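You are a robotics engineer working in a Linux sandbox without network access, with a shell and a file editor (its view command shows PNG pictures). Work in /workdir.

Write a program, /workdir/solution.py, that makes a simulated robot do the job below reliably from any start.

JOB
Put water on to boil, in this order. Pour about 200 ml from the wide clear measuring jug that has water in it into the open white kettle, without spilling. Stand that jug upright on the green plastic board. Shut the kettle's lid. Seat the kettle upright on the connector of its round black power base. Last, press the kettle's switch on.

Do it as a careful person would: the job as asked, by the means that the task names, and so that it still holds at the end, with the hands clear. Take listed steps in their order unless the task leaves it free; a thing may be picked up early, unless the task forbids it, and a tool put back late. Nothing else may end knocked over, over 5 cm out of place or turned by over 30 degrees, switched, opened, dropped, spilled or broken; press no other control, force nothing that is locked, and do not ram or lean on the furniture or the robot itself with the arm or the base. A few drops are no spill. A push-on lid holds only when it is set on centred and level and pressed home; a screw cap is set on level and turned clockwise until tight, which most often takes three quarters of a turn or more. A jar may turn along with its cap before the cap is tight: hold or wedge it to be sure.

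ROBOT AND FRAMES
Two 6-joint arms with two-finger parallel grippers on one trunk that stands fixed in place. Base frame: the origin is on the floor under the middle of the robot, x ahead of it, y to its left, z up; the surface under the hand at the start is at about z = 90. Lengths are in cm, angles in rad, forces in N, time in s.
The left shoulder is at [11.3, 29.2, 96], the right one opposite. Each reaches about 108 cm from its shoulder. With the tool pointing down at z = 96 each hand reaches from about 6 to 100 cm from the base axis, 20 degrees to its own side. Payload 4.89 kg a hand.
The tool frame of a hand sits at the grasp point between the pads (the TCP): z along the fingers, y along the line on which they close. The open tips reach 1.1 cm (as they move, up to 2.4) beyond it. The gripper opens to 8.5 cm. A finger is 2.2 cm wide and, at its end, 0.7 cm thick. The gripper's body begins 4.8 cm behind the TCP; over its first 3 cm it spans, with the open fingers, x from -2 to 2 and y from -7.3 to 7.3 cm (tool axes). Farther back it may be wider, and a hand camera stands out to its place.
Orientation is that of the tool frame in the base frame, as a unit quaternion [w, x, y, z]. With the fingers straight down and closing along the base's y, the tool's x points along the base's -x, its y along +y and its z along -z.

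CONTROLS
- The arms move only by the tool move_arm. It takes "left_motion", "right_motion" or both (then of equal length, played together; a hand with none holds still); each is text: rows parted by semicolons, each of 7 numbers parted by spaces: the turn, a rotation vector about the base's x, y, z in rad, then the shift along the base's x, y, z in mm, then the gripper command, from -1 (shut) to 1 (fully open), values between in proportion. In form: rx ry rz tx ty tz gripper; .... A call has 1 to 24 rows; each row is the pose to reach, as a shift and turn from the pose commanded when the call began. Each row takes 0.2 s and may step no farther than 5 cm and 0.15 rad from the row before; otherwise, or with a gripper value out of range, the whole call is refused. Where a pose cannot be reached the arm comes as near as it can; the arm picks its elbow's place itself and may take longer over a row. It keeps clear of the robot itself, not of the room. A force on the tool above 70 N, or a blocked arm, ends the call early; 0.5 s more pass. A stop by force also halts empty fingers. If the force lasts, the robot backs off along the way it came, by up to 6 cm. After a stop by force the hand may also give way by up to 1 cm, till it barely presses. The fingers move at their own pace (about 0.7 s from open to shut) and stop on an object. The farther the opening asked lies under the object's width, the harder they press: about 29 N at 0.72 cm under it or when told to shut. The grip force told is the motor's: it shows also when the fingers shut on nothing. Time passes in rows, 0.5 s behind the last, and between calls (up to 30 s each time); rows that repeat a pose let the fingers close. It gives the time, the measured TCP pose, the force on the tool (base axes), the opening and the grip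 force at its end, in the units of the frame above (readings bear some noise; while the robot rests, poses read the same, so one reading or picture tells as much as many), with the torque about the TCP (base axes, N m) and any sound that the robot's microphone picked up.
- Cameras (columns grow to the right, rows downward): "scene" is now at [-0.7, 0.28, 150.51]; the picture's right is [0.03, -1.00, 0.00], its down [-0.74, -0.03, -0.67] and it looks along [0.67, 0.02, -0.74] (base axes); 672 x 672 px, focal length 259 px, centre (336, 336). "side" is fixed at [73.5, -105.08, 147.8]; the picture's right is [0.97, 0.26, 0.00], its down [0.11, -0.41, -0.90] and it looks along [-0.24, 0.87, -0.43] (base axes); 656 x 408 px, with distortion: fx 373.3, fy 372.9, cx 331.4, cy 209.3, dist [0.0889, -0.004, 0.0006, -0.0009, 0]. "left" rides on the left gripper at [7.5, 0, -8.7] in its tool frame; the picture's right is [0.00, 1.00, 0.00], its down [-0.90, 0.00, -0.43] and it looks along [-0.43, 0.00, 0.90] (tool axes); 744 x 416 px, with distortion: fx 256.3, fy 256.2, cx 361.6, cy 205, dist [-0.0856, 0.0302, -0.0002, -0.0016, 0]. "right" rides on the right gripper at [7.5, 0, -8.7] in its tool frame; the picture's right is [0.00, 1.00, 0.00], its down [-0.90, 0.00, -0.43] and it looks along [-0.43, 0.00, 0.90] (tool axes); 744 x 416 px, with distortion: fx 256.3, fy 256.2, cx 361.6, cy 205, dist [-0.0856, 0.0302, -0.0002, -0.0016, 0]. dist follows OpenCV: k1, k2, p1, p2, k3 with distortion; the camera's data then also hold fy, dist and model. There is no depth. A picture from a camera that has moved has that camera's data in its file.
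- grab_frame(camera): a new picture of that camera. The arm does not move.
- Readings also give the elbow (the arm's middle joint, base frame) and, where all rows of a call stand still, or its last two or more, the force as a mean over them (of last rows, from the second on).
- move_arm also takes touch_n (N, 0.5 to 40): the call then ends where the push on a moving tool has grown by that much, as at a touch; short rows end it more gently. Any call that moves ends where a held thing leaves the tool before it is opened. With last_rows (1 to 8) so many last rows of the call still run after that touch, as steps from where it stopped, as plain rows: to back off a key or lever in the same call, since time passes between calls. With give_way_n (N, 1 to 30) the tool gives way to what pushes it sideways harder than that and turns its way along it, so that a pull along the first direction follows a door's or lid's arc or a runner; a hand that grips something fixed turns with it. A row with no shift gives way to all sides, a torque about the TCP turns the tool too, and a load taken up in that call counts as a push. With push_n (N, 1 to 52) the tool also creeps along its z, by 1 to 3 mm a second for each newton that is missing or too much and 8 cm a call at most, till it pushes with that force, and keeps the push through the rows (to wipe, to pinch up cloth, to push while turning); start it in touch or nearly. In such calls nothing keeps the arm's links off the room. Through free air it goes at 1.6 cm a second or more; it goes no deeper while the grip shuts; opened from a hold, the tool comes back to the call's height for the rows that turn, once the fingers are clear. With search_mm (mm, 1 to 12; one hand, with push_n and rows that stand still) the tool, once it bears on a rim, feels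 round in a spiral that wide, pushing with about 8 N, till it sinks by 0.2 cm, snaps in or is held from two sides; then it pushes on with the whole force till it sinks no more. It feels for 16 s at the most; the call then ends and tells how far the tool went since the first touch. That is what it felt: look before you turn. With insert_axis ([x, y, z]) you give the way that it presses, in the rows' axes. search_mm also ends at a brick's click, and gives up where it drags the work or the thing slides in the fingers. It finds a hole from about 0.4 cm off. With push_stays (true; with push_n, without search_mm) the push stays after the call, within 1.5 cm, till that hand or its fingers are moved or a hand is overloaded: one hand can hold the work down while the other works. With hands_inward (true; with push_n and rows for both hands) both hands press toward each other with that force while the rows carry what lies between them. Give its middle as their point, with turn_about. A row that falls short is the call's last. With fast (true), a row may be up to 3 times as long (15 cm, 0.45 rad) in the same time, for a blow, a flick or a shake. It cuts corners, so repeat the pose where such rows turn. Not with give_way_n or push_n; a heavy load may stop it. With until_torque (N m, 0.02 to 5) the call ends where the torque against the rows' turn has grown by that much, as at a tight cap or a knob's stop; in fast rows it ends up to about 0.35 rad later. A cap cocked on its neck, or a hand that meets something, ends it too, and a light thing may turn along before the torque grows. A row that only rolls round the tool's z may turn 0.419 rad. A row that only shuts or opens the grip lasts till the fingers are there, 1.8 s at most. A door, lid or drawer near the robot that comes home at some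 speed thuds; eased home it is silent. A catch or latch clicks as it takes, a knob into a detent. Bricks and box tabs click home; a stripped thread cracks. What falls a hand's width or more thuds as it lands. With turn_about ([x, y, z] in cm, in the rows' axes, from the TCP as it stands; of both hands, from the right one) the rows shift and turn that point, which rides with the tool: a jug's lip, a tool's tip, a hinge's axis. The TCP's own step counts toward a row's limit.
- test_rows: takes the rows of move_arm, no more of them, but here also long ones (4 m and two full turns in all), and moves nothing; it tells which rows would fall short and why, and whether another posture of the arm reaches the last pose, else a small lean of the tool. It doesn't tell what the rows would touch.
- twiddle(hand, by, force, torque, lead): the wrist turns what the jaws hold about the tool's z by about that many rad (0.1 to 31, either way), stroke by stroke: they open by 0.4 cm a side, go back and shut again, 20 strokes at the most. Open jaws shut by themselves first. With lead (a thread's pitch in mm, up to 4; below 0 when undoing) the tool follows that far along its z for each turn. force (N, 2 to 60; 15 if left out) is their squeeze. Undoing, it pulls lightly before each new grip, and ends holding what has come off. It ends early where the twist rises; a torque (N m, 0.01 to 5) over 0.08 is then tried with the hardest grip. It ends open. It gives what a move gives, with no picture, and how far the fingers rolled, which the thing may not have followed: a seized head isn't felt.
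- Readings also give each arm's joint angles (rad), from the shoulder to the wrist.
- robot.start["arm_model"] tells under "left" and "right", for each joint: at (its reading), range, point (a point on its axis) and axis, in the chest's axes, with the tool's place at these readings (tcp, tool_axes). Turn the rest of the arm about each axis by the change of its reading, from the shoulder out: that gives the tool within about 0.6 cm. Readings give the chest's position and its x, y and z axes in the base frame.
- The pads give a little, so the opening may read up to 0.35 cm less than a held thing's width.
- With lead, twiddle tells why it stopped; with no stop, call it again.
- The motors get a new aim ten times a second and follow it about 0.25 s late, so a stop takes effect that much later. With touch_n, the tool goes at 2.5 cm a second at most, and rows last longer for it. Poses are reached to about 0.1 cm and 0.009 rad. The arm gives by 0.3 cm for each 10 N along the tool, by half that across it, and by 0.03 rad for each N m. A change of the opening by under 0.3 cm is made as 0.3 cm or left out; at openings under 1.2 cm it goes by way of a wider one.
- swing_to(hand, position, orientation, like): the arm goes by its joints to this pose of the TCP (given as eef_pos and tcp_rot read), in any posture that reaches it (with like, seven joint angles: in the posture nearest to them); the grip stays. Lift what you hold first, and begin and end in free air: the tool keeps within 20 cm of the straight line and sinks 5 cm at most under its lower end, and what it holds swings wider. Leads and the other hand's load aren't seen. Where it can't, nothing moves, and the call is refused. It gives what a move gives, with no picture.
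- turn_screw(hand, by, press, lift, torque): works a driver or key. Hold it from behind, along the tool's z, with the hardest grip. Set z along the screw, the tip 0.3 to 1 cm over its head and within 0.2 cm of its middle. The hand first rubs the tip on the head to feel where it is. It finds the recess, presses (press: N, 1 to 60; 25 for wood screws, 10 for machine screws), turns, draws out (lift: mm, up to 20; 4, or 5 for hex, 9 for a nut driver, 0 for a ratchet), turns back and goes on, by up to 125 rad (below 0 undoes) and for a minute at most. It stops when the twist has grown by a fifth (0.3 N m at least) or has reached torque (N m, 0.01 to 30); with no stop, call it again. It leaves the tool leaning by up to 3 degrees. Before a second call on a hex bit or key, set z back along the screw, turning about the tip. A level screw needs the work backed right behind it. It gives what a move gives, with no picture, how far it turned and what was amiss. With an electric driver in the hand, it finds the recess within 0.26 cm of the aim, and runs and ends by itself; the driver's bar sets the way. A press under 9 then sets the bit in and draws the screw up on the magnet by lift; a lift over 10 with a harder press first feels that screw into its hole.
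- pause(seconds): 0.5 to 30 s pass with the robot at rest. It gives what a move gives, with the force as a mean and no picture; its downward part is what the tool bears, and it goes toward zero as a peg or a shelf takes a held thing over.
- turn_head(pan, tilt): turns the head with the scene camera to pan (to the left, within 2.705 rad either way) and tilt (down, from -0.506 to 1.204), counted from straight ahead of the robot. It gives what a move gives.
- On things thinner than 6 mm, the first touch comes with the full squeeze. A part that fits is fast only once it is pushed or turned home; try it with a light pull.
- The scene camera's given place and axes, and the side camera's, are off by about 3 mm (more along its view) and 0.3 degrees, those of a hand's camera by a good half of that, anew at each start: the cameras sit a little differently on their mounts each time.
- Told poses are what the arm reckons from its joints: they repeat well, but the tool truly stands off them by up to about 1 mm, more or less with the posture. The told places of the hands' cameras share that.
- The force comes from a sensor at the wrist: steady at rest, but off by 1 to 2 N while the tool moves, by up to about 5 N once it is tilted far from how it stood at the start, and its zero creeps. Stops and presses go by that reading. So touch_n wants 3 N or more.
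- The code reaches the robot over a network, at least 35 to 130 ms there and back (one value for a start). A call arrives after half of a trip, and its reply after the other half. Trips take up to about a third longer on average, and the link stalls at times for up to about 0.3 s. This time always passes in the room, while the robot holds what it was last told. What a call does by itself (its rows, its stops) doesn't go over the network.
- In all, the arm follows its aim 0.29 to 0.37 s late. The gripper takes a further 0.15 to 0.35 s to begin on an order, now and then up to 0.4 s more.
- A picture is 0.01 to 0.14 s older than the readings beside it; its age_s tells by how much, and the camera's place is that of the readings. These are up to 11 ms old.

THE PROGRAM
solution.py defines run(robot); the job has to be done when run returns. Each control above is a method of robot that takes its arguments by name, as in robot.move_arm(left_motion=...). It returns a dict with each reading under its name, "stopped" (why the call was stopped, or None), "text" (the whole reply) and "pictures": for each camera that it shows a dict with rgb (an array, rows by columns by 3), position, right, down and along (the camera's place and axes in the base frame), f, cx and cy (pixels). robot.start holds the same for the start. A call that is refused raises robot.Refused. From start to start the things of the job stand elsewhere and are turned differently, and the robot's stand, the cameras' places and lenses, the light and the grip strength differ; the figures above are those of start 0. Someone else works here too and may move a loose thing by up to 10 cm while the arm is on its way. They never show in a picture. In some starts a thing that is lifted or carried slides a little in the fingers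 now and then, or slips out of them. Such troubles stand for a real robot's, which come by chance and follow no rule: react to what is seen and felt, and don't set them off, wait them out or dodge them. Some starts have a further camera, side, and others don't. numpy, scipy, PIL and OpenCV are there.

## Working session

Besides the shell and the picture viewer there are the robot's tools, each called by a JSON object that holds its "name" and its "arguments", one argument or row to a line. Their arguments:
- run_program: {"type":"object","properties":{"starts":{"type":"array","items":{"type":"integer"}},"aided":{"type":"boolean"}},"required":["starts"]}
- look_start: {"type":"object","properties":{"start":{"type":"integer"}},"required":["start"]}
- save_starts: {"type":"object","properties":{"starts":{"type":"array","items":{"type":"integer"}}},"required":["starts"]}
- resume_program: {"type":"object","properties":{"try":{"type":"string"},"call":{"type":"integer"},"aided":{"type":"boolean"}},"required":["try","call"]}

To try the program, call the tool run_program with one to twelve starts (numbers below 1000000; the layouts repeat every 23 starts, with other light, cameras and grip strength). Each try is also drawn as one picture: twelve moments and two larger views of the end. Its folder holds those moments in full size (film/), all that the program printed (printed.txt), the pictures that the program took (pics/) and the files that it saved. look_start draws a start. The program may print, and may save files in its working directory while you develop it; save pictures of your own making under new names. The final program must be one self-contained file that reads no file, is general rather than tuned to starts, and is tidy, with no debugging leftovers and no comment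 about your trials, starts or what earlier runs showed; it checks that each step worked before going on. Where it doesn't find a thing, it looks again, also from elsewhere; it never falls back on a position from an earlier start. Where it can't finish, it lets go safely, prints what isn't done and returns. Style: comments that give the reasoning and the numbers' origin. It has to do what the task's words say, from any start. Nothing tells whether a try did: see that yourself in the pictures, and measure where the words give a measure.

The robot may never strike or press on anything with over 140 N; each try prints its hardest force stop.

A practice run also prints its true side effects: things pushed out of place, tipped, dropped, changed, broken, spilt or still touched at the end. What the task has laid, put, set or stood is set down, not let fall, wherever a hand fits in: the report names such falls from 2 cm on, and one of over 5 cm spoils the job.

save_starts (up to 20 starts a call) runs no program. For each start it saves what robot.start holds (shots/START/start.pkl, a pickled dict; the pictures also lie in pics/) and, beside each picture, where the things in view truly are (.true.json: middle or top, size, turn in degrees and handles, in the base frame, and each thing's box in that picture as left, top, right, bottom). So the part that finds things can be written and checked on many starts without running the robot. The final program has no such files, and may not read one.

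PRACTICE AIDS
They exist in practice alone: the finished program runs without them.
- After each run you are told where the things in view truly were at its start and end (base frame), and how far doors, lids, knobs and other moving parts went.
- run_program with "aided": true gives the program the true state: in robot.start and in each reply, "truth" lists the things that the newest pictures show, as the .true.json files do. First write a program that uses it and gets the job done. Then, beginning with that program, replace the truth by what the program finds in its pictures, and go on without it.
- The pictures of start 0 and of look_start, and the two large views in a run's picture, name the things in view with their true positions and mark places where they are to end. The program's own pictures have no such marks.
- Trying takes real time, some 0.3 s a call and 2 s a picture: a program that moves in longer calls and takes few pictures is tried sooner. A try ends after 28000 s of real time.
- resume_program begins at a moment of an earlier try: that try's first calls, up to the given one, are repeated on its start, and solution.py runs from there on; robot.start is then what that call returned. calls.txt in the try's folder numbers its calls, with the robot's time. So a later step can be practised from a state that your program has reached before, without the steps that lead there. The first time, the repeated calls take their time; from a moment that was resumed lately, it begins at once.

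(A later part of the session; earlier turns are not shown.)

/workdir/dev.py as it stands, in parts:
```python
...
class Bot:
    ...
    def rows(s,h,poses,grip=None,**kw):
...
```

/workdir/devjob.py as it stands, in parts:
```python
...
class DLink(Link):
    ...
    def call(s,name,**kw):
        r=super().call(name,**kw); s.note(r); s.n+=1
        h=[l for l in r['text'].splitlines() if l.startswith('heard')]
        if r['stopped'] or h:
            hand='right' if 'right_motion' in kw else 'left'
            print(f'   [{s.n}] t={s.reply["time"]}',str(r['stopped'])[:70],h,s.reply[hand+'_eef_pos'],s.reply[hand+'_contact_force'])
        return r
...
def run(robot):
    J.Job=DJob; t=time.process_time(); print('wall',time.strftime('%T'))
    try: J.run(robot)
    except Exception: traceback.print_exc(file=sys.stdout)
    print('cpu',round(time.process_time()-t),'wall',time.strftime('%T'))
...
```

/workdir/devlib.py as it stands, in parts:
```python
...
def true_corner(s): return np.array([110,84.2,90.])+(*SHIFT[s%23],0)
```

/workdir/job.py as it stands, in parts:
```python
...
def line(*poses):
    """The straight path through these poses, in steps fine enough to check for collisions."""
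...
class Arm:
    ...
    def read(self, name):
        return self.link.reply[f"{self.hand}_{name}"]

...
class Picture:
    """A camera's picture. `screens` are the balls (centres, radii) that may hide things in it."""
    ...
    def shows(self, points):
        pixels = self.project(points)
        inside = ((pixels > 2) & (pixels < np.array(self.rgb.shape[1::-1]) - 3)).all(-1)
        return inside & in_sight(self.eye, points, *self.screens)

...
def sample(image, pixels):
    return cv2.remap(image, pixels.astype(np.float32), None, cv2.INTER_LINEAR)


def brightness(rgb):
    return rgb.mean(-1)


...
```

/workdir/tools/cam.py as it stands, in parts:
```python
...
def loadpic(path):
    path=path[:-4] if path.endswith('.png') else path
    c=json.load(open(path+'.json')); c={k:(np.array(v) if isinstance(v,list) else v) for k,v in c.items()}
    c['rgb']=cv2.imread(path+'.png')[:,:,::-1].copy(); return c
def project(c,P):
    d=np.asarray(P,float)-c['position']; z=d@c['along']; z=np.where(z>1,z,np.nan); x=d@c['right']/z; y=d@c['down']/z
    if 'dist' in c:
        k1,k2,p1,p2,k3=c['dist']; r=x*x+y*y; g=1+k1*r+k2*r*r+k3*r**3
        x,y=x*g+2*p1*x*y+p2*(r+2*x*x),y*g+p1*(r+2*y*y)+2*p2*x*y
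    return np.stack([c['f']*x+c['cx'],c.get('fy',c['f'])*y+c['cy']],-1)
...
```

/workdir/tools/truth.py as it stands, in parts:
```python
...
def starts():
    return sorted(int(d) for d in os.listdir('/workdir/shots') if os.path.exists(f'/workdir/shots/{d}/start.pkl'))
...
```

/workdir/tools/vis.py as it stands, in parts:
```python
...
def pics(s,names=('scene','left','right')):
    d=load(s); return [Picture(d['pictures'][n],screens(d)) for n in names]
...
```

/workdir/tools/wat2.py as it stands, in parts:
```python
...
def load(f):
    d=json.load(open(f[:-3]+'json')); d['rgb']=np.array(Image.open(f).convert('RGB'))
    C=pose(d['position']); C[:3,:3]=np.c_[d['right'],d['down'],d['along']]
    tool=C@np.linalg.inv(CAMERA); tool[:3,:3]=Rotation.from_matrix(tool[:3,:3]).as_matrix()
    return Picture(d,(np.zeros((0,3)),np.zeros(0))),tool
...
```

```bash
cd /workdir; cat src/g_job.py
```

```text
# ---------------------------------------------------------------- the robot in the kitchen
# Clutter rates up to about 0.12 on the mean, and sums to 11 above that at most; a thing in view to 20 or more.
CLUTTER, SURE = 0.12, 12
# Where a hand waits, as joint angles: high, and out of the way of the other arm and the head's camera.
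PARKED = {"left": np.array([-0.55, -0.45, 1.35, 0.9, np.pi / 2, 0]),
          "right": np.array([-1.0, 0.0, 1.15, 1.15, np.pi / 2, 0])}


def stayed(was, now):
    """Whether two sightings agree as well as those of different cameras do."""
    return within(was, now, 1.5, 12)


class Worker:
    """Knows where things are, finds them anew, and takes, carries and sets down the vessels."""

    def __init__(self, robot):
        self.link = Link(robot)
        self.left, self.right = Arm(self.link, "left"), Arm(self.link, "right")
        self.corner = None
        self.at = {}  # the things' poses, as last seen
        self.lid_angle = LID_OPEN
        self.holder = self.held = None  # the arm and its vessel
        self.grip = self.taken = None  # the tool's pose in that vessel: now, and as it was taken
        self.rated, self.in_view = 0, True  # how well the camera showed it then, and whether it still does

    # ------------------------------------------------------------ moving
    def other(self, arm):
        return self.right if arm is self.left else self.left

    def free_arms(self, near):
        arms = (self.left, self.right) if near[1] > -12 else (self.right, self.left)
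        return [arm for arm in arms if arm is not self.holder]

    def obstacles(self, but=None):
        found = kitchen_obstacles(self.corner)
        for vessel, shape, height in ((JUG, jug_obstacles, 15),
                                      (KETTLE, partial(kettle_obstacles, lid_angle=self.lid_angle), 32)):
            if vessel not in self.at:  # then it may stand anywhere along the front
                found.append(box((-77, -150, 0), (-48, 0, height), pose(self.corner)))
            elif vessel is not but:
                found += shape(self.at[vessel])
        return found

    def obstacles_now(self, arm):
        centres, radii = self.other(arm).body()
        return self.obstacles() + [cluster(centres, radii + OTHER_MARGIN)]

    def obstacles_at_work(self, arm, vessel):
        """What is in the way of an arm that handles a vessel; the other arm will be parked by then."""
        hand = self.other(arm).hand
        centres, radii = arm_balls(hand, PARKED[hand][None], 8.5)
        return self.obstacles(vessel) + [cluster(centres[0], radii + OTHER_MARGIN)]

    def travel(self, arm, goal):
        """Move an empty hand to these joint angles, round everything known."""
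        way = plan_way(arm.hand, arm.joints, goal, arm.opening, self.obstacles_now(arm))
        if way is None or not arm.follow(forward(arm.hand, way)[0]):
            raise Upset(f"the {arm.hand} arm has no free way")

    def park(self, arm):
        if np.abs(arm.joints - PARKED[arm.hand]).max() > 0.05:
            self.travel(arm, PARKED[arm.hand])

    def reach(self, arm, tool):
        goal = inverse(arm.hand, tool)
        if goal is None:
            raise Upset(f"the {arm.hand} arm cannot reach there")
        self.park(self.other(arm))
        self.travel(arm, goal[0])

    # ------------------------------------------------------------ seeing
    def picture(self, camera, reply):
        screens = [self.left.body(), self.right.body()]
        if self.held and camera != self.holder.hand:
            axis = np.linspace(5 * UP, self.held.top * UP, 3)
            screens.append((placed(self.at[self.held], axis), np.full(3, 7.0)))
        return Picture(reply["pictures"][camera], [np.concatenate(part) for part in zip(*screens)])

    def look(self, camera):
        return self.picture(camera, self.link.call("grab_frame", camera=camera))

    def look_from(self, arm, target, distance, elevations, unlike=()):
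        """A picture of a point from the nearest free place away from the earlier ones; none if there is none."""
        obstacles = self.obstacles_now(arm)
        options = sorted(views(arm.hand, target, distance, elevations),
                         key=lambda view: effort(view[0] - arm.joints))
        for q, eye in options:
            sight = np.linspace(eye, target + ring(5, 0, 6), 12)[:7]
            if (all(np.linalg.norm(eye - picture.eye) > distance / 2 for picture in unlike)
                    and clearance(obstacles, sight, 0) > 0
                    and arm_clearance(arm.hand, q[None], 8.5, obstacles) > 3):
                self.travel(arm, q)
                if arm.opening < OPENING:  # shut fingers stand in the middle of the picture
                    arm.grip(OPENING)
                return [self.look(arm.hand)]
        return []

    def outline(self, thing):
        return partial(kettle_outline, lid_angle=self.lid_angle) if thing is KETTLE else thing.outline

    def region(self, thing):
        """Two corners of where to search: the gap at the wall for the power base, else the counter's front."""
        return self.corner[:2] - (((26, 100), (6, 45)) if thing is BASE else ((76, 140), (48, 10)))

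    def at_the_back(self, thing):
        return self.at[thing][0, 3] > self.corner[0] - 33

    def spot(self, thing, pictures, anywhere=False):
        """A standing thing's pose if the pictures leave no doubt of it, else None."""
        outline = self.outline(thing)
        support = partial(evidence, outline, pictures=pictures, channel=thing.channel)
        if anywhere:
            at = thing.find(outline, *self.region(thing), COUNTER + BOARD_SIZE[2] * (thing is BOARD), pictures)[0]
        else:
            # Someone may have moved it by 10 cm. The base, and the kettle on it, may also stand askew.
            was, askew = self.at[thing], self.at_the_back(thing)
            at = thing.find(outline, was[:2, 3] - 12, was[:2, 3] + 12, was[2, 3], pictures)[0]
            spread = (0.4, 0.4, 0.3 * askew, 0.04 * askew, 0.04 * askew, 0.04 * (thing is not BASE))
            still = refine(outline, was, pictures, spread, thing.channel)[0]
            at = at if support(at) > support(still) + 3 else still
        return at if support(at, clutter=CLUTTER) > SURE else None

    def locate(self, thing, pictures):
        """Find a standing thing. While in doubt, look from elsewhere: at its last place, then all over."""
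        low, high = self.region(thing)
        aims = [(point(self.at[thing], thing.top * UP), False)] * 2 if thing in self.at else []
        aims += [(np.r_[low + (0.5, share) * (high - low), COUNTER + thing.top], True) for share in (0.5, 0.25, 0.75)]
        looks = ((aim, anywhere, arm) for aim, anywhere in aims for arm in self.free_arms(aim))
        found = self.spot(thing, pictures, thing not in self.at) if pictures else None
        while found is None:
            aim, anywhere, arm = next(looks, (None,) * 3)
            if arm is None:
                raise Unfinished(f"{thing.name} cannot be found standing")
            more = self.look_from(arm, aim, 38, (80, 65, 50), pictures)
            if more:
                pictures = pictures + more
                # The head's camera is too far from the base to tell it from the stone.
                found = self.spot(thing, more if thing is BASE else more + [self.look("scene")], anywhere)
        self.at[thing] = found

    def look_closely(self, thing):
        """Find a thing anew from close above. The head's picture helps to tell which way it is turned."""
        aim = point(self.at[thing], thing.top * UP)
        close = []
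        for (distance, elevations), arm in itertools.product(((32, (75, 60)), (40, (60, 45))), self.free_arms(aim)):
            close = close or self.look_from(arm, aim, distance, elevations)
        self.locate(thing, close + [self.look("scene")])
        if close and not self.at_the_back(thing):
            # The hand's camera alone gives the place best, and in the terms of its own arm.
            polished, rated = refine(self.outline(thing), self.at[thing], close, (0.4, 0.4, 0, 0, 0, 0), thing.channel)
            if rated > 0.2:
                self.at[thing] = polished

    def watch(self, thing, pictures, must_see=False):
        """Make sure that the thing which the held vessel is bound for is still there."""
        was, seen = self.at[thing], self.spot(thing, pictures)
        if must_see if seen is None else not stayed(was, seen):
            self.look_closely(thing)
            self.park(self.other(self.holder))
            if not stayed(was, self.at[thing]):
                raise Upset(f"{thing.name} has been moved")

    def holds(self):
        """Fingers that have lost their vessel shut fully."""
        return self.held is not None and self.holder.read("gripper_width") > 0.7

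    def sound(self):
        """Whether the handle is still so deep between the pads that the finger tips can brace the vessel."""
        square = abs(self.holder.read("gripper_width") - self.held.bar) < 0.4
        return self.in_view and square and within(self.taken, self.grip, 1.1, 12)

    def check_hold(self):
        """Make sure of the held vessel, and measure how it now sits in the fingers. Gives the picture."""
        arm, vessel = self.holder, self.held
        picture = self.look(arm.hand)
        if not self.holds():
            raise Upset(f"{vessel.name} has slipped out of the fingers")
        at, rated = find_held(self.outline(vessel), arm.pose @ np.linalg.inv(self.grip), self.grip[:3, 3], picture)
        if rated > 0.2:
            grip = np.linalg.inv(at) @ arm.pose
            # A small change is the measure's own scatter, which the mean of old and new lessens.
            self.grip = blend(self.grip, grip, 0.5) if within(self.grip, grip, 0.25, 1.5) else grip
        self.at[vessel] = arm.pose @ np.linalg.inv(self.grip)
        self.in_view = rated > min(0.2, self.rated / 2)
        if not self.in_view:
            raise Upset(f"{vessel.name} has twisted in the fingers")
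        return picture

    # ------------------------------------------------------------ handling
    def take(self, vessel, arm, grip):
        arm.grip(OPENING)
        was = self.at[vessel]
        self.reach(arm, backed(was @ grip, APPROACH))
        self.locate(vessel, [self.look(arm.hand)])
        if not stayed(was, self.at[vessel]):
            raise Upset(f"{vessel.name} has been moved")
        tool = self.at[vessel] @ grip
        self.reach(arm, backed(tool, APPROACH))
        arm.go(tool, step=0.5, touch_n=6)
        seen, rated = refine(self.outline(vessel), self.at[vessel], [self.look(arm.hand)], (0.2, 0.2, 0, 0, 0, 0.02))
        if rated < CLUTTER or gap(arm.pose, seen @ grip)[0] > 0.8 or abs(arm.grip(0) - vessel.bar) > 0.4:
            self.let_go(arm)
            raise Upset(f"the fingers have missed the handle of {vessel.name}")
        self.holder, self.held, self.rated = arm, vessel, rated
        self.grip = self.taken = np.linalg.inv(seen) @ arm.pose
        self.lead(line(seen, shifted(seen, LIFT * UP)), step=0.7)
        self.check_hold()
        if not self.sound():
            raise Upset(f"{vessel.name} has slid in the fingers")

    def lead(self, path, step=2.0, turn=0.08):
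        """Lead the held vessel along a path; gently, so that the water stays calm and the grip holds."""
        arm, vessel = self.holder, self.held
        arrived = arm.follow(np.concatenate([arm.pose[None], path[1:] @ self.grip]), step, turn)
        self.at[vessel] = arm.pose @ np.linalg.inv(self.grip)
        if not self.holds():
            raise Upset(f"{vessel.name} has slipped out of the fingers")
        if not arrived:
            raise Upset(f"the arm has stopped short with {vessel.name}")

    def carry(self, route, bound_for=None):
        """Follow a route in stretches of about 20 cm, with a look at the grip and the goal after each."""
        planned = self.grip
        for first, last in itertools.pairwise(np.linspace(0, len(route) - 1, len(route) // 9 + 2).astype(int)):
            self.lead(route[first:last + 1])
            picture = self.check_hold()
            if not within(planned, self.grip, 0.5, 4):
                raise Upset(f"{self.held.name} has slid in the fingers")
            if bound_for:
                self.watch(bound_for, [self.look("scene"), picture], must_see=last == len(route) - 1)

    def let_go(self, arm):
        arm.grip(OPENING)
        self.holder = self.held = None
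        arm.go(drawn_back(arm.pose), step=1.5)

    def set_down(self, goal, route, onto=None):
        self.carry(route, onto)
        self.lower(goal)

    def lower(self, goal):
        """Lower the held vessel until it bears, let go, and see that it stands."""
        vessel, arm = self.held, self.holder
        doubt = 1.2 if self.in_view else 6  # how far its foot may be from where it is thought to be
        over = np.clip(self.at[vessel][2, 3] - goal[2, 3], 0, doubt + 0.8)
        self.lead(line(self.at[vessel], shifted(goal, over * UP), shifted(goal, min(over, doubt) * UP)), step=0.7)
        hanging = arm.read("contact_force")[2]
        # The kettle's first touch may be on the rim or the cord; with most of its weight on it, it settles.
        arm.go(shifted(goal, -doubt * UP) @ self.grip, step=0.12, touch_n=9 if vessel is KETTLE else 5)
        self.at[vessel] = arm.pose @ np.linalg.inv(self.grip)
        if self.holds() and not self.link.reply["stopped"] and arm.read("contact_force")[2] < hanging + 2.5:
            raise Upset(f"nothing bears {vessel.name}")
        self.let_go(arm)
        self.at[vessel] = goal
        self.locate(vessel, [self.look(arm.hand)])

    def on_board(self, at, margin):
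        """Whether a pose is over the board, at least this far from its edges."""
        return (np.abs(point(np.linalg.inv(self.at[BOARD]), at[:3, 3])[:2]) < BOARD_SIZE[:2] / 2 - margin).all()

    def stand_down(self):
        """Stand the held vessel right below where it is, if the counter or the board is bare there.

        If the arm cannot turn it upright, the hand keeps its slant, and the vessel pivots back in the fingers.
        """
        vessel, arm, at = self.held, self.holder, self.at[self.held]
        obstacles, over_board = self.obstacles_at_work(arm, vessel), self.on_board(at, 0)
        shifts = sorted(itertools.product(range(-10, 11, 2), repeat=2), key=np.linalg.norm)
        for pivot, shift in itertools.product((0, -tilt_of(at)), shifts):
            grip = pivoted(self.grip[:3, 3], pivot) @ self.grip
            goal = upright((*at[:2, 3] + shift, COUNTER + BOARD_SIZE[2] * over_board), yaw_of(at))
            start, (depth, side, _) = arm.pose @ np.linalg.inv(grip), self.corner - goal[:3, 3]
            if (54 < depth < 71 and side > 9 and (self.on_board(goal, 7) if over_board else not self.on_board(goal, -8))
                    and room_to_take(arm.hand, goal, grip, obstacles) > 0
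                    and room_to_carry(arm.hand, vessel, shifted(line(start, goal), 2 * UP), grip, obstacles) > 0):
                self.grip, self.at[vessel] = grip, start
                self.lower(goal)
                return

    def recover(self):
        """Draw the hand back from a vessel that has slipped out; it is to be searched for below."""
        if self.held and not self.holds():
            vessel, lost = self.held, self.at[self.held]
            rise = BASE_SEAT if self.at_the_back(vessel) else BOARD_SIZE[2] * self.on_board(lost, 0)
            self.at[vessel] = upright((*lost[:2, 3], COUNTER + rise), yaw_of(lost))
            self.let_go(self.holder)

    # ------------------------------------------------------------ planning
    # A plan is a function of the arm, the held vessel's pose and the grip: (cost, goal, route), or None.
    def plan_to(self, vessel, goals, usable=None):
        def plan(arm, start, grip):
            bypass = self.at[KETTLE][:3, 3] if vessel is JUG else None
            obstacles = self.obstacles_at_work(arm, vessel)
            return plan_set_down(arm.hand, vessel, start, grip, goals, obstacles, bypass, usable)
        return plan

    def plan_aside(self, vessel, usable=None):
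        spots = [spot for spot in counter_spots(self.corner, self.at[vessel]) if not self.on_board(spot[1], -9)]
        return self.plan_to(vessel, spots, usable)

    def choose_grip(self, vessel, at, plan, choices, then=None):
        """The first of the choices (arm, grip) that can take a standing vessel and go on by the plan; or None.

        One is preferred that still works if the grip turns out a little steeper, and also for the next plan.
        """
        fallback, lifted = None, shifted(at, LIFT * UP)
        for choice in choices:
            arm, grip = choice
            way = (room_to_take(arm.hand, at, grip, self.obstacles_at_work(arm, vessel)) >= SAFE
                   and plan(arm, lifted, grip))
            if (way and plan(arm, lifted, pivoted(grip[:3, 3], -rad(2), (0, 0, 0.3)) @ grip)
                    and (not then or then(arm, way[2][-1], grip))):
                return choice
            fallback = fallback or way and choice
        return fallback

    def fetch(self, vessel, plan, then=None):
        """Get a vessel into a hand so that the plan works, and give its goal and route.

        If need be the vessel is first stood on the counter, where a hand can take it in a better way.
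        """
        untried = list(itertools.product((self.left, self.right), vessel.grips))
        # Just to turn a vessel round, a grip with the camera on its other side will do too.
        any_grip = untried + [(arm, grip @ pose(turn=(0, 0, np.pi))) for arm, grip in untried]
        usable = partial(self.choose_grip, vessel, plan=plan, choices=untried)
        if self.held and not self.sound():
            self.stand_down()
        for _ in range(4):
            if not self.held:
                self.look_closely(vessel)
                at = self.at[vessel]
                choice = usable(at, then=then)
                untried[:] = [other for other in untried if other is not choice]
                choice = choice or self.choose_grip(vessel, at, self.plan_aside(vessel, usable), any_grip)
                if not choice:
                    break
                self.take(vessel, *choice)
            holding = self.holder, self.at[vessel], self.grip
            way = plan(*holding)
            if way and self.sound():
                return way[1:]
            # A grip that has slid far is renewed, unless the goal is nearer than a place to do that.
            aside = self.plan_aside(vessel, usable)(*holding)
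            if way and (not aside or way[0] < aside[0] + 30):
                return way[1:]
            if not aside:
                break
            self.set_down(*aside[1:])
        raise Unfinished(f"the arms have no way for {vessel.name}")

    def plan_poke(self, paths, kettle, lid_angles):
        """The best of these paths, on which only shut fingers meet the kettle: (cost, arm, path), or None."""
        touched = [part for angle in lid_angles for part in kettle_obstacles(kettle, angle)]
        options = []
        for arm in (self.left, self.right):
            obstacles = self.obstacles_at_work(arm, KETTLE)
            for rank, path in enumerate(paths):
                room = room_for(arm.hand, path, 0, obstacles, touched)
                if room >= 0:
                    far = effort(inverse(arm.hand, path[0])[0] - arm.joints)
                    options.append((tightness(room) + 0.15 * rank + 3 * far, arm, path))
        return cheapest(options)

    def begin_poke(self, paths, lid_angles):
        """Bring shut fingers to the start of one of these paths at the kettle; gives the arm and the path."""
        was = self.at[KETTLE]
        way = self.plan_poke(paths, was, lid_angles)
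        if not way:
            raise Unfinished("the fingers cannot get there")
        _, arm, path = way
        arm.grip(0)
        self.reach(arm, path[0])
        seen = self.spot(KETTLE, [self.look(arm.hand)])
        if seen is not None and not stayed(was, seen):
            self.at[KETTLE] = seen
            raise Upset("the kettle has been moved")
        return arm, path
```

```bash
cd /workdir; cat src/h_steps.py; cat devlib.py tools/corner.py tools/corner2.py tools/vis.py tools/sub.py
```

```text
# ---------------------------------------------------------------- the job
WANTED = 200.0  # millilitres
TRIES = 16  # for each step; every slide in the fingers takes one


class Job(Worker):
    """The steps. Each can begin again from whatever state an upset has left."""

    def __init__(self, robot):
        super().__init__(robot)
        self.filled = self.water = None  # millilitres in the jug, at first and now

    def attempt(self, step):
        for tries_left in reversed(range(TRIES)):
            try:
                return step()
            except Upset as upset:
                self.recover()
                if not tries_left:
                    raise
                print(f"Going on from a new look: {upset}.")

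    def survey(self):
        start = self.link.robot.start
        first = [self.picture(camera, start) for camera in ("scene", "left", "right")]
        # The robot stands within a hand's breadth of the same place before the counter.
        corner, rated = find_round(kitchen_outline, (98, 72), (122, 96), COUNTER, first[:1])
        for pan in (0.3, 0.0, 0.6):
            if rated < 0.17:
                self.link.call("turn_head", pan=pan, tilt=0.65)
                corner, rated = find_round(kitchen_outline, (90, 64), (130, 104), COUNTER, [self.look("scene")])
        if rated < 0.17:
            raise Unfinished("the counter cannot be made out")
        self.corner = corner[:3, 3]
        for thing in (KETTLE, JUG, BOARD):
            if thing not in self.at:
                self.locate(thing, first)
        self.park(self.right)

    # ------------------------------------------------------------ pouring
    def measure_water(self):
        """Read the water's shore line in the tipped jug, at three tilts or more; None if it stays in doubt."""
        start, arm, ratings, volume = self.at[JUG], self.holder, [], None
        foot, floor = start[:3, 3] - sag(tilt_of(start)), COUNTER + BOARD_SIZE[2] * self.on_board(start, -JUG_FOOT)
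        if foot[2] < floor + LIFT + 2:
            foot[2] = floor + 1  # so the counter would catch the tipped jug before the fingers lose it
        for tilt in JUG.lean + rad([0, 7, 3.5, -7, 11]):
            path = line(self.at[JUG], leaning(foot + sag(tilt), yaw_of(start), tilt))
            if volume or room_to_carry(arm.hand, JUG, path[1:], self.grip, self.obstacles_at_work(arm, JUG)) < 0.4:
                continue
            self.lead(path, turn=0.05)
            self.link.call("pause", seconds=2)  # for the water to come to rest
            picture = self.check_hold()
            if not self.sound():
                return None
            ratings.append(shore_ratings(self.at[JUG], picture))
            # A shore line mostly rates 0.3, the jug's printed scale and reflections below 0.15.
            if len(ratings) > 2 and np.mean(ratings, 0).max() > 0.27 - 0.03 * len(ratings):
                volume = volume_shown(np.mean(ratings, 0))
        self.lead(line(self.at[JUG], start), turn=0.05)
        return volume

    def wet(self):
        """A tilt safely short of that at which the water runs; the jug is taken as half full till measured."""
        return np.clip(tilt_for(300 if self.water is None else self.water) - rad(8), rad(35), rad(60))

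    def way_to_pour(self, arm, start, grip):
        return plan_pour(arm.hand, start, grip, self.at[KETTLE], self.wet(), self.obstacles_at_work(arm, JUG))

    def way_to_board(self, arm, start, grip):
        return self.plan_to(JUG, board_spots(self.at[BOARD]))(arm, start, grip)

    def tip_out(self, yaw, keep):
        """Tip the jug over the kettle until it can hold only `keep` ml, and tip it back."""
        kettle, wet, end = self.at[KETTLE], self.wet(), min(tilt_for(keep), STEEPEST)

        def tip(to, turn):
            self.lead(pour_path(kettle, yaw, np.linspace(tilt_of(self.at[JUG]), to, 20), wet), turn=turn)

        try:
            tip(wet, 0.04)
            self.watch(KETTLE, [self.look("scene"), self.check_hold()], must_see=True)
            # Under 2 degrees a second keeps the stream thin. Between stretches the grip is measured anew.
            for _ in range(12):
                now = tilt_of(self.at[JUG])
                if now > end - rad(0.4):
                    break
                tip(min(end, now + rad(7)), 0.006)
                self.check_hold()
            self.link.call("pause", seconds=5)  # for the last of it to run over the lip
            self.check_hold()
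            self.water = min(self.water, retained(max(tilt_of(self.at[JUG]), end)))
        finally:
            if self.holds():
                tip(wet, 0.04)
                tip(JUG.lean, 0.06)

    def pour(self):
        if self.filled is None:
            self.fetch(JUG, self.way_to_pour, then=self.way_to_board)
            self.filled = self.water = self.measure_water()
        if self.filled is None:  # beside the kettle there is room to tip it, and the background is another
            self.carry(self.fetch(JUG, self.way_to_pour)[1], KETTLE)
            self.filled = self.water = self.measure_water()
        if self.filled is None:
            raise Upset("the water in the jug cannot be made out")
        keep = max(self.filled - WANTED, 0)
        for _ in range(3):
            yaw, route = self.fetch(JUG, self.way_to_pour)
            self.carry(route, KETTLE)
            self.tip_out(yaw, keep)
            # A rest of under 25 ml hardly reaches the wall; then what the tilt has left has to do.
            seen = self.measure_water() if self.water > 25 else None
            if seen is not None and abs(seen - self.water) < 45:
                self.water = seen
            short = WANTED - (self.filled - self.water)
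            if short < 18 or keep <= 0:
                break
            keep -= short
        print(f"Poured about {self.filled - self.water:.0f} of {self.filled:.0f} ml.")
        if abs(short) > 40:
            print("Not done as asked: that is not about 200 ml.")

    def stand_jug_on_board(self):
        self.set_down(*self.fetch(JUG, self.way_to_board), BOARD)
        if not self.on_board(self.at[JUG], JUG_FOOT + 1):
            raise Upset("the jug does not stand well on the board")

    # ------------------------------------------------------------ the kettle
    def see_lid(self, picture):
        """Tell by a picture whether the lid is up or down."""
        def support(angle):
            outline = partial(kettle_outline, lid_angle=angle)
            kettle = refine(outline, self.at[KETTLE], [picture], (0.3, 0.3, 0, 0, 0, 0.03))[0]
            return evidence(outline, kettle, [picture])
        self.lid_angle = max((LID_OPEN, 0.0), key=support)

    def shut_lid(self):
        """Push the lid over. It falls shut and its catch clicks; without a click it is pressed home."""
        self.look_closely(KETTLE)
        clicks = self.link.clicks
        if self.lid_angle:
            arm, path = self.begin_poke(lid_paths(self.at[KETTLE]), rad([82, 60]))
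            arm.follow(path, step=0.5, touch_n=6)
            self.link.call("pause", seconds=1)
            arm.go(shifted(arm.pose, 4 * UP))
            self.see_lid(self.look(arm.hand))
            if self.link.clicks > clicks:
                self.lid_angle = 0.0
            elif self.lid_angle:
                raise Upset("the lid is still up")
        if self.link.clicks == clicks:
            arm, path = self.begin_poke(lid_pressing_paths(self.at[KETTLE]), [0.0])
            arm.follow(path, step=0.2, touch_n=15)
            pressed = self.link.reply["stopped"]
            arm.go(path[0], step=1)
            if not pressed:
                self.lid_angle = LID_OPEN
                raise Upset("the lid is not down")

    def look_at_base(self):
        """Look from where the hand will seat the kettle: so the errors of its camera and its arm cancel."""
        spots = base_spots(self.at[BASE])
        for arm, grip, spot in itertools.product((self.left, self.right), KETTLE.grips, spots):
            if room_to_take(arm.hand, spot, grip, self.obstacles_at_work(arm, None)) > 2:
                arm.grip(OPENING)
                self.reach(arm, shifted(spot @ grip, LIFT * UP))
                self.locate(BASE, [self.look(arm.hand)])
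                return

    def seat_kettle(self):
        if BASE not in self.at:
            if self.held or self.at_the_back(KETTLE):  # it has been badly seated, and hides the base
                self.set_down(*self.fetch(KETTLE, self.plan_aside(KETTLE)))
            self.locate(BASE, [])
            self.look_at_base()
        # The kettle has to be turned so that a finger can get at its switch afterwards.
        spots = [(poke[0], at) for at in base_spots(self.at[BASE])
                 if (poke := self.plan_poke(switch_paths(at), at, [0.0]))]
        spots = [spot for spot in spots if spot[0] < cheapest(spots)[0] + 60]
        goal, route = self.fetch(KETTLE, self.plan_to(KETTLE, spots))
        self.carry(route)
        base = self.at.pop(BASE)  # if this fails, the base is in doubt and is looked for anew
        self.lower(goal)
        # The dish leaves the foot 0.6 cm of play, and a cord that lies in it tilts the kettle by some degrees.
        if not within(goal, self.at[KETTLE], 1.6, 10):
            raise Upset("the kettle does not sit in the middle of its base")
        self.at[BASE] = base

    def press_switch(self):
        """The switch clicks as it goes down. Off the connector it does not stay, and clicks again."""
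        if BASE not in self.at:
            self.attempt(self.seat_kettle)
        arm, path = self.begin_poke(switch_paths(self.at[KETTLE]), [0.0])
        clicks = self.link.clicks
        arm.follow(path, step=0.15, touch_n=9)
        arm.go(shifted(arm.pose, 3 * UP), path[0], step=1)
        self.link.call("pause", seconds=2)
        if self.link.clicks == clicks:
            self.look_closely(KETTLE)
            raise Upset("the switch has not gone down")
        if (self.link.clicks - clicks) % 2 == 0:
            del self.at[BASE]
            raise Upset("the switch has sprung back, so the kettle is not on the connector")

    def withdraw(self):
        """Stand down what is still held, and take both hands away."""
        if self.held:
            self.stand_down()
        if self.held:
            way = self.plan_aside(self.held)(self.holder, self.at[self.held], self.grip)
            if not way:
                raise Unfinished(f"there is no safe place for {self.held.name}")
            self.set_down(*way[1:])
        if self.corner is not None:
            self.park(self.left)
            self.park(self.right)


def run(robot):
    job = Job(robot)
    steps = [("finding the things", job.survey), ("pouring the water", job.pour),
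             ("standing the jug on the board", job.stand_jug_on_board), ("shutting the lid", job.shut_lid),
             ("seating the kettle", job.seat_kettle), ("pressing the switch", job.press_switch)]
    try:
        while steps:
            job.attempt(steps[0][1])
            del steps[0]
        print("The kettle is on.")
    except Unfinished as reason:
        print(f"Not done, since {reason}: {', '.join(name for name, _ in steps)}.")
    try:
        job.attempt(job.withdraw)
    except Unfinished as reason:
        print(f"The hands are not clear, since {reason}.")
from job import *
import time,sys
np.set_printoptions(precision=2,suppress=True,linewidth=200)
def true_pose(T,name):
    t=T[name]; c=np.array(t['centre'],float)
    d=np.array(t['handles'][0])-c; y=np.arctan2(d[1],d[0])
    off,dz,hr,zc=(1.55,.75,8.0,7.25) if 'jug' in name else (3.1,1.5,9.36,9.8)
    a=np.arcsin(d[2]/np.linalg.norm(d))-np.arctan2(dz,hr) if t['tilt'] else 0
    return upright(c,y)@pose(turn=(0,-a,0))@pose((-off,0,-zc))
class DevLink:
    def __init__(s,robot):
        s.robot=robot; s.reply=robot.start; s.T={}; s.note(robot.start)
    def note(s,r):
        for t in r.get('truth') or []: s.T[t['name']]=t
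    def call(s,name,**kw):
        r=getattr(s.robot,name)(**kw); s.note(r)
        if 'left_eef_pos' in r: s.reply=r
        if r['stopped']: print('   stopped:',r['stopped'])
        if r.get('heard'): print('   heard:',r['heard'])
        return r
    def look(s,c): return s.call('grab_frame',camera=c)['pictures'][c]
def travel(arm,T,obs,other=None):
    if other: obs=obs+[cluster(*other.body())]
    q=inverse(arm.hand,T); assert q is not None,'no ik'
    w=plan_way(arm.hand,arm.joints,q[0],max(arm.opening,arm.read('gripper_width')),obs); assert w is not None,'no way'
    ok=arm.follow(forward(arm.hand,w)[0])
    if not ok: print('travel fell short',gap(arm.pose,T),arm.link.reply['text'][-300:])
    return ok

SHIFT={0:(0,0),1:(0,0),2:(-5,0),3:(5,5),4:(5,-5),5:(0,-5),6:(0,5),9:(0,0),10:(1,-1),11:(-5,-5),13:(.5,0),14:(5,0),15:(0,-5),16:(0,-5),17:(-5,0),18:(0,-5),19:(0,0),20:(0,5),21:(0,5),22:(0,0)}
def true_corner(s): return np.array([110,84.2,90.])+(*SHIFT[s%23],0)
import json
from vis import *
from cam import loadpic
import glob
ims=[]
for run in sys.argv[1:]:
    s=int(run.split('start')[1]); m=json.load(open(f'/workdir/runs/{run}/meta.json'))[0]
    d=loadpic(f'/workdir/runs/{run}/pics/000_scene.png'); p=Picture(d,(np.zeros((0,3)),np.zeros(0)))
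    im=cv2.resize((255*(p.rgb[:,:,::-1]/255)**.7).astype(np.uint8),None,fx=2,fy=2,interpolation=cv2.INTER_CUBIC)
    for c,col in ((true_corner(s),(0,255,0)),(np.array(m['corner']),(0,0,255))):
        for u,v in p.project(kitchen_outline(None)[:,:3]+c): cv2.circle(im,(int(2*u+.5),int(2*v+.5)),1,col,-1)
    ims.append(im[100:1000,:1100])
mont(ims,2,'/workdir/viz/m1.png',.9,sys.argv[1:])
from vis import *
from cam import loadpic
ims=[]
for run in sys.argv[1:]:
  for cam in ('left','right'):
    s=int(run.split('start')[1])
    d=loadpic(f'/workdir/runs/{run}/pics/000_{cam}.png'); p=Picture(d,(np.zeros((0,3)),np.zeros(0)))
    im=(255*(p.rgb[:,:,::-1]/255)**.7).astype(np.uint8).copy()
    P=np.vstack([polyline([(-77,0,-1),(-77,-150,-1)],4),polyline([(-77,0,0),(0,0,0)],4),polyline([(-1,0,7.7),(-1,-150,7.7)],4)])+true_corner(s)
    for u,v in p.project(P[p.shows(P)]): cv2.circle(im,(int(u+.5),int(v+.5)),1,(0,0,255),-1)
    ims.append(im)
mont(ims,2,'/workdir/viz/m1.png',1.2,[a for a in sys.argv[1:] for _ in (0,1)])
import sys,time; sys.path[:0]=['/workdir/tools','/workdir']
from truth import *; from devlib import *; from mont import *
from functools import partial
def screens(d):
    c=[];r=[]
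    for h in ('left','right'):
        a,b=arm_balls(h,np.delete(d[h+'_joint angles'],2)[None],d[h+'_gripper_width']); c.append(a[0]); r.append(b)
    return np.vstack(c),np.concatenate(r)
def pics(s,names=('scene','left','right')):
    d=load(s); return [Picture(d['pictures'][n],screens(d)) for n in names]
def draw(p,outline,T,size=90,k=3,centre=(0,0,10),gamma=1):
    rows=outline(point(np.linalg.inv(T),p.eye)); P=placed(T,rows[:,:3]); ok=p.shows(P); uv=p.project(P); c=np.round(np.clip(p.project(point(T,centre)),0,744))
    M=np.array([[k,0,k*(size-c[0])],[0,k,k*(size-c[1])]],float)
    im=cv2.warpAffine((255*(p.rgb[:,:,::-1]/255)**gamma).astype(np.uint8),M,(2*size*k,2*size*k),flags=cv2.INTER_CUBIC)
    for (u,v),o,r in zip(uv,ok,rows):
        if o: cv2.circle(im,(int(round(k*(u-c[0]+size))),int(round(k*(v-c[1]+size)))),1,{1:(0,0,255),-1:(0,255,0),0:(0,255,255),2:(255,0,255)}[int(r[6])],-1)
    return im
def err(T,P): return np.round(np.r_[T[:2,3]-P[:2,3],np.degrees(wrap(yaw_of(T)-yaw_of(P)))],2)
if __name__=='__main__':
    names=sys.argv[1].split(','); ims=[];lab=[]
    for s in (list(map(int,sys.argv[2:])) or starts()):
        P=pics(s,names); T=truth(s); o=[]; t=time.time()
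        for n,ol in (('measuring jug',jug_outline),('kettle',partial(kettle_outline,lid_angle=LID_OPEN))):
            F,r=find_vessel(ol,(32,-28),(64,68),90,P); o+=[err(F,true_pose(T,n)),round(r,2)]
            ims.append(draw(P[-1 if n!='kettle' or len(P)<3 else 1],ol,F,80,2)); lab.append(s)
        print(s,*o,round(time.time()-t,1),flush=True)
    mont(ims[:20],4,'/workdir/viz/m1.png',1,lab)
def sub(f,*pairs):
    s=open('/workdir/src/'+f).read()
    for a,b in zip(pairs[::2],pairs[1::2]):
        assert s.count(a)==1,(f,a,s.count(a)); s=s.replace(a,b)
    open('/workdir/src/'+f,'w').write(s)
```

```bash
cd /workdir; python - <<'E'
s=open('devjob.py').read()
s=s.replace("""def run(robot):
    J.Job=DJob; t=time.process_time(); print('wall',time.strftime('%T'))
    try: J.run(robot)
    except Exception: traceback.print_exc(file=sys.stdout)
    print('cpu',round(time.process_time()-t),'wall',time.strftime('%T'))
""","""def run(robot):
    J.Job=DJob; t=time.process_time(); w=time.time(); out=sys.stdout; sys.stdout=open('log.txt','w',1)
    try: J.run(robot)
    except Exception: traceback.print_exc(file=sys.stdout)
    sys.stdout.close(); sys.stdout=out
    for l in open('log.txt'):
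        if l.startswith(('Going','Not','The ','Poured','Traceback','  File')) or any(k in l for k in ('FELL','blocked','ODD','above 70')): print(l.rstrip()[:170])
    print('cpu',round(time.process_time()-t),'wall',round(time.time()-w))
""")
s=s.replace("""        if r['stopped'] or h:
""","""        for l in r['text'].splitlines():
            if ('leant' in l or 'hardest press' in l) and l not in s.log: s.log.append(l); print(f'   [{s.n}] ODD',l)
        if r['stopped'] or h:
""")
open('devjob.py','w').write(s)
E
cat tools/truth.py | head -40; ls shots; ls runs/026_start47 runs/026_start47/pics | head -30; cat tools/mockjob.py
```

```text
import json,glob,os,pickle,numpy as np
def truth(s):
    T={}
    for f in sorted(glob.glob(f'/workdir/shots/{s}/pics/*.true.json')):
        for t in json.load(open(f))['things']:
            T.setdefault(t['name'],t)
    return T
def starts():
    return sorted(int(d) for d in os.listdir('/workdir/shots') if os.path.exists(f'/workdir/shots/{d}/start.pkl'))
def load(s):
    return pickle.load(open(f'/workdir/shots/{s}/start.pkl','rb'))
if __name__=='__main__':
    for s in starts():
        T=truth(s); d=load(s)
        print('==',s, list(d['pictures']), d['left_eef_pos'], d['right_eef_pos'], d['chest position'], d['head pan, tilt'], d['pictures']['scene']['f'], d['pictures']['left']['f'],d['pictures']['left']['rgb'].shape)
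        for n,t in T.items():
            print('   ',n,{k:v for k,v in t.items() if k not in('name','box','moves','tilt')})
0
1
10
11
13
14
15
16
17
18
19
2
20
21
22
23
24
25
26
27
28
29
3
32
33
34
36
37
38
39
4
6
9
runs/026_start47:
calls.txt
film
film.png
meta.json
pics
printed.txt
solution.py

runs/026_start47/pics:
000_left.json
000_left.png
000_right.json
000_right.png
000_scene.json
000_scene.png
000_side.json
000_side.png
006_left.json
006_left.png
007_scene.json
007_scene.png
011_left.json
011_left.png
015_left.json
015_left.png
019_left.json
019_left.png
023_left.json
023_left.png
"""Runs the whole logic on a kinematic stand-in with perfect sight."""
import sys,traceback,time; sys.path[:0]=['/workdir/tools','/workdir']
import job as J
from devlib import *
import truth as TR
def layout(s):
    T=TR.truth(s); b=T['plastic board']
    return true_pose(T,'measuring jug'),true_pose(T,'kettle'),np.r_[T['kettle base']['centre'][:2],90],upright((*b['centre'][:2],91.1),rad(b['yaw'])),true_corner(s)
def rnd(d):
    sh=np.r_[d.choice([-5,0,0,5],2),0]
    while 1:
        j=np.array([d.uniform(39,53),d.uniform(-14,18),90]); k=np.array([d.uniform(42,54),d.uniform(14,54),90])
        if np.linalg.norm(j-k)>22: break
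    return upright(j+sh,d.uniform(-np.pi,np.pi)),upright(k+sh,d.uniform(-np.pi,np.pi)),sh+[d.uniform(92,99),d.uniform(4,21),90],upright(sh+(d.uniform(44,49),d.uniform(-41,-34),91.1),rad(d.uniform(-100,-80))),sh+(110,84.2,90)
def callers(): return [f.name for f in traceback.extract_stack()]
class Mock:
    class Refused(Exception): pass
    def __init__(s,start):
        s.start=TR.load(start); s.r={k:v for k,v in s.start.items() if k!='pictures'}; s.n=0; s.pics=0
        s.P={h:forward(h,np.delete(s.r[h+'_joint angles'],2)[None])[0][0] for h in('left','right')}; s.minx=99
    def reply(s,dt):
        s.n+=1; s.r=dict(s.r); s.r.update(time=round(s.r['time']+dt,1),pictures={},stopped=None,text=''); return s.r
    def move_arm(s,left_motion=None,right_motion=None,**kw):
        h='left' if left_motion else 'right'; C=callers()
        rows=np.array([[float(x) for x in r.split()] for r in (left_motion or right_motion).split(';')]); assert len(rows)<=24
        P0=s.P[h]; path=[P0]
        for r in rows:
            T=pose(P0[:3,3]+r[3:6]/10,r[:3]); T[:3,:3]=T[:3,:3]@P0[:3,:3]; path.append(T)
        path=np.array(path); d,a=gap(path[:-1],path[1:]); assert d.max()<=5 and a.max()<=.15,(d.max(),a.max())
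        stop=kw.get('touch_n') and 'lower' in C[-7:]
        if stop: path[-1]=shifted(path[-1],(path[0][2,3]-1.2-path[-1][2,3])*UP)
        q=inverse(h,path[-1])
        if q is None: print('MOCK: unreachable',path[-1][:3,3],C[-7:-3]); q=np.delete(s.r[h+'_joint angles'],2)[None]
        r=s.reply(.2*len(rows)+.5); s.P[h]=path[-1]; x,y,z,w=Rotation.from_matrix(path[-1][:3,:3]).as_quat()
        width=(rows[-1,6]+1)*4.25
        if width<1 and ('take' in C or s.job.held): width=2.2
        r.update({h+'_eef_pos':list(path[-1][:3,3]),h+'_tcp_rot':[w,x,y,z],h+'_joint angles':list(np.insert(q[0],2,0)),h+'_gripper_width':width})
        if stop: r['stopped']='touch'
        return r
    def grab_frame(s,camera):
        r=s.reply(2); s.pics+=1; r['pictures']={camera:s.start['pictures'][camera]}; return r
    def pause(s,seconds):
        r=s.reply(seconds)
        if callers()[-4] in('shut_lid','press_switch'): r['text']='heard: click'
        return r
J.refine=lambda o,g,*a,**k:(g,.5)
J.evidence=lambda *a,**k:0
J.find_held=lambda o,e,*a:(e,.5)
class MJob(Job):
    def spot(s,thing,pictures,anywhere=False): return s.at.get(thing,s.true[thing])
    def take(s,v,arm,g): s.log.append(f'take {v.name[4:]} {arm.hand} {np.degrees(np.arcsin(-g[2,2])):.0f}{"^v"[int(g[2,0]<0)]}'); super().take(v,arm,g)
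    def carry(s,route,onto=None): s.log.append(f'to {route[-1,0,3]:.0f},{route[-1,1,3]:.0f} y{np.degrees(yaw_of(route[-1]))%360:.0f} n{len(route)} z{route[:,2,3].max():.0f} x{route[:,0,3].min():.0f} hi{(route[:,2,2]<.99).sum()} lowtip{((route[:,2,2]<.97)&(route[:,2,3]<98)).sum()}'); super().carry(route,onto)
    def plan_poke(s,*a):
        r=super().plan_poke(*a)
        if r and 'begin_poke' in callers(): s.log.append(f'poke {r[1].hand} {r[0]:.0f}')
        return r
    def look_from(s,arm,*a):
        r=super().look_from(arm,*a)
        if not r: s.log.append('noview '+arm.hand+' '+callers()[-3])
        return r
    def survey(s):
        for t in (KETTLE,JUG,BOARD): s.at[t]=s.true[t]
        s.park(s.right)
def test(start,l):
    m=Mock(start); j=m.job=MJob(m); j.log=[]
    j.true={JUG:l[0],KETTLE:l[1],BASE:pose(l[2]),BOARD:l[3]}; j.corner=l[4]
    J.shore_ratings=lambda jug,p:.3*np.exp(-((VOLUMES-(j.water or 260))/8)**2)
    J.Job=lambda r:j; J.print=lambda t:j.log.append(t) if not t.startswith(('Poured','The kettle is on')) else None
    J.TRIES=3; J.run(m); return '; '.join(j.log)[:900],m.n,m.pics,m.r['time']
if __name__=='__main__':
    a=sys.argv[1:]
    L=[(i,0,rnd(np.random.default_rng(i))) for i in range(int(a[1]),int(a[2]))] if a[:1]==['r'] else [(s,s,layout(s)) for s in (list(map(int,a)) or [s for s in TR.starts() if s<23 or s==28])]
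    for n,s,l in L:
        t=time.time()
        try: o=test(s,l)
        except Exception: o=traceback.format_exc()
        print(n,np.round(l[0][:2,3]),round(np.degrees(yaw_of(l[0]))),np.round(l[1][:2,3]),round(np.degrees(yaw_of(l[1]))),o,round(time.time()-t),flush=True)
```

```bash
cd /workdir; cat > tools/corner3.py <<'E'
from vis import *
from cam import loadpic
import glob,re
def cases():
    for s in starts(): yield s,pics(s)
    seen=set(starts())
    for run in sorted(glob.glob('/workdir/runs/026*')):
        s=int(run.split('start')[1])
        if s in seen: continue
        d=load(0); P=[Picture(loadpic(f'{run}/pics/000_{c}.png'),(np.zeros((0,3)),np.zeros(0))) for c in ('scene','left','right')]
        yield s,P
if __name__=='__main__':
    # profile of brightness across the front edge and across the left end, in the hand pictures
    xs=np.arange(-82,-70,.1); ys=np.arange(-5,5,.1)
    for s,P in cases():
        c=true_corner(s); o=[]
        for p in P[1:]:
            g=brightness(p.rgb)
            for kind in 'xy':
                if kind=='x': G=np.array([[(x,y,0) for x in xs] for y in np.arange(-140,-5,1.)])+c; ax=xs
                else: G=np.array([[(x,y,0) for y in ys] for x in np.arange(-72,-10,1.)])+c; ax=ys
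                ok=p.shows(G.reshape(-1,3)).reshape(G.shape[:2]).all(1)
                if ok.sum()<5: o.append('   -      '); continue
                prof=np.median(sample(g,p.project(G[ok])),0); d=np.gradient(prof)*(-1 if kind=='x' else 1)
                o.append(f'{ax[d.argmax()]:6.1f}/{d.max():3.0f}')
        print(s,*o,P[1].eye.round(),P[2].eye.round())
E
cd tools; python corner3.py
```

```text
0  -75.9/ 14   -0.2/ 20  -75.8/ 14   -1.0/ 14 [ 31.  41. 139.] [ 31.  -1. 142.]
1  -76.1/ 17   -0.6/ 16  -75.8/  9   -0.5/  7 [ 33.  38. 139.] [ 31.  -8. 143.]
2  -76.1/ 11   -0.0/ 12  -76.2/  9    0.4/  9 [ 24.  35. 144.] [ 31.   1. 139.]
3  -74.1/ 11   -0.1/ 10  -74.8/  7   -0.3/  6 [ 23.  36. 142.] [ 31.   4. 142.]
4  -74.5/ 10   -0.1/ 15  -76.4/ 11   -0.7/ 13 [ 26.  20. 139.] [ 31.  -4. 139.]
6  -76.0/ 14   -0.2/ 17  -76.2/ 14   -1.1/ 11 [ 31.  41. 139.] [ 31.   5. 143.]
9  -76.0/  7   -0.3/  8  -75.9/ 14    -       [ 28.  31. 139.] [ 31. -28. 139.]
10  -77.3/ 13   -0.0/ 14  -77.4/ 13    0.6/  9 [ 28.  31. 139.] [ 31.  -3. 139.]
11  -75.8/ 14   -0.7/ 13  -76.1/ 13    0.1/ 13 [ 27.  18. 139.] [ 29. -12. 145.]
13  -76.7/ 15   -0.3/ 20  -76.4/ 12    0.3/ 11 [ 26.  20. 146.] [ 30.  -9. 143.]
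14  -73.9/  8   -0.0/ 10  -75.9/ 10   -0.5/ 12 [ 30.  29. 145.] [ 31.  -5. 139.]
15  -76.6/ 10    0.1/ 10  -76.2/ 14   -0.2/ 10 [ 24.  36. 146.] [ 31.   0. 139.]
16  -76.1/ 13   -0.4/ 14    -          -       [ 31.  28. 145.] [ 44. -28. 132.]
17  -76.0/ 26   -0.5/ 23  -75.9/ 18    0.2/ 12 [ 32.  39. 139.] [ 31.  -4. 139.]
18  -79.7/  8   -0.4/ 13    -          -       [ 25.  21. 146.] [ 44. -28. 132.]
19  -76.3/  9   -0.8/ 12  -76.0/  9    0.7/  9 [ 22.  37. 148.] [ 31.   6. 142.]
20  -76.0/ 13   -0.4/ 15  -76.1/ 10    0.1/  9 [ 24.  35. 143.] [ 31.   3. 144.]
21  -74.4/  8   -0.3/ 12  -75.9/ 16   -1.6/ 12 [ 22.  37. 144.] [ 31.   1. 139.]
22  -76.5/  7   -0.4/ 14  -76.2/ 10   -0.5/  9 [ 20.  38. 144.] [ 31.   2. 139.]
23  -74.4/ 14   -0.0/ 16  -75.9/ 14    0.2/ 10 [ 22.  37. 144.] [ 31.   4. 139.]
24  -75.9/ 12   -0.7/ 16  -75.9/ 13   -0.9/ 10 [ 27.  32. 144.] [ 31.  -5. 142.]
25  -75.9/ 10    0.1/  9  -76.0/ 17   -0.5/  8 [ 30.  42. 139.] [ 31.  -1. 142.]
26  -74.3/ 11   -0.2/ 11  -75.9/  6   -0.4/  6 [ 22.  37. 144.] [ 31.  -0. 139.]
27  -76.5/ 13   -0.0/ 19  -76.4/ 11    0.9/ 13 [ 29.  30. 139.] [ 31.  -7. 139.]
28  -75.9/ 16    0.2/ 22  -74.9/ 13    0.7/ 11 [ 30.  29. 142.] [ 31. -28. 142.]
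29  -76.2/  7   -0.8/ 11  -75.9/ 15   -0.3/ 14 [ 23.  36. 146.] [ 31.   3. 139.]
32  -75.7/ 11   -0.1/ 17  -76.3/ 10    -       [ 33.  39. 139.] [ 31. -28. 139.]
33  -77.1/  9    1.1/ 11  -77.2/ 11   -1.1/  8 [ 28.  32. 139.] [ 31.  -2. 139.]
34  -76.0/ 18    0.2/ 17  -76.1/ 14   -0.3/ 12 [ 26.  19. 143.] [ 31.  -7. 139.]
36  -76.8/ 17   -0.1/ 18  -76.7/ 12   -0.4/ 10 [ 32.  26. 139.] [ 31.  -7. 139.]
37  -76.5/  8   -0.6/ 13  -75.8/  8    0.7/  7 [ 29.  30. 145.] [ 31.  -7. 139.]
38  -75.8/ 11   -0.7/ 13  -76.1/ 13    0.3/ 11 [ 30.  29. 139.] [ 31.  -3. 139.]
39  -76.0/ 10   -0.3/ 15  -76.4/ 13    -       [ 28.  31. 139.] [ 31. -28. 139.]
46  -76.1/ 13   -0.0/ 14  -75.9/ 16    0.4/ 15 [ 27.  33. 142.] [ 31.  -0. 144.]
47  -76.1/  8   -0.3/  9  -75.7/ 10   -0.2/ 10 [ 27.  32. 144.] [ 31.  -7. 139.]
48  -76.0/  8   -0.1/  9  -75.6/ 24   -0.9/ 17 [ 20.  39. 144.] [ 31.   2. 143.]
49  -74.3/ 11   -0.0/ 14  -76.1/ 16   -0.2/ 13 [ 23.  36. 147.] [ 31.   4. 144.]
50  -74.3/  8   -0.2/  8  -75.9/ 13   -0.7/ 12 [ 25.  21. 139.] [ 31.  -6. 143.]
51  -80.0/  7    0.3/  8    -          -       [ 25.  21. 144.] [ 44. -28. 132.]
52  -74.4/  9    0.6/  7  -76.0/ 14    0.2/ 12 [ 14.  32. 139.] [ 31.   5. 139.]
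55  -76.0/  9   -0.3/  9    -          -       [ 29.  31. 145.] [ 44. -28. 132.]
56  -76.9/ 13    1.0/ 16  -77.0/ 13    0.1/  9 [ 30.  29. 141.] [ 31.  -5. 139.]
57  -75.9/ 14   -0.1/ 11  -76.0/ 14   -1.1/  9 [ 30.  29. 145.] [ 30. -10. 142.]
59  -76.7/ 11   -0.4/ 13  -76.8/ 23    0.7/ 17 [ 25.  21. 143.] [ 31.  -7. 144.]
```

```bash
cd /workdir; sed -i 's/10:(1,-1)/10:(0,0)/; s/13:(.5,0)/13:(0,0)/' devlib.py; cat > tools/corner4.py <<'E'
from corner3 import *
xs=np.arange(-82,-70,.1); rows={0:[],1:[],2:[]}
for s,P in cases():
    c=true_corner(s)
    for k,p in enumerate(P):
        g=brightness(p.rgb); G=np.array([[(x,y,0) for x in xs] for y in np.arange(-140,-5,1.)])+c
        ok=p.shows(G.reshape(-1,3)).reshape(G.shape[:2]).all(1)
        rows[k].append(np.median(sample(g,p.project(G[ok])),0) if ok.sum()>5 else xs*0)
im=np.hstack([np.array(rows[k]) for k in rows]); im=cv2.resize(np.clip(im*1.3,0,255).astype(np.uint8),None,fx=4,fy=14,interpolation=cv2.INTER_NEAREST)
im=cv2.cvtColor(im,cv2.COLOR_GRAY2BGR)
for k in range(3):
    for x in (-78,-76,-74): cv2.line(im,(int(k*480+(x+82)*40),0),(int(k*480+(x+82)*40),12),(0,0,255),2)
cv2.imwrite('/workdir/viz/m1.png',im)
E
cd tools; python corner4.py
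```

```text
(no output)
```

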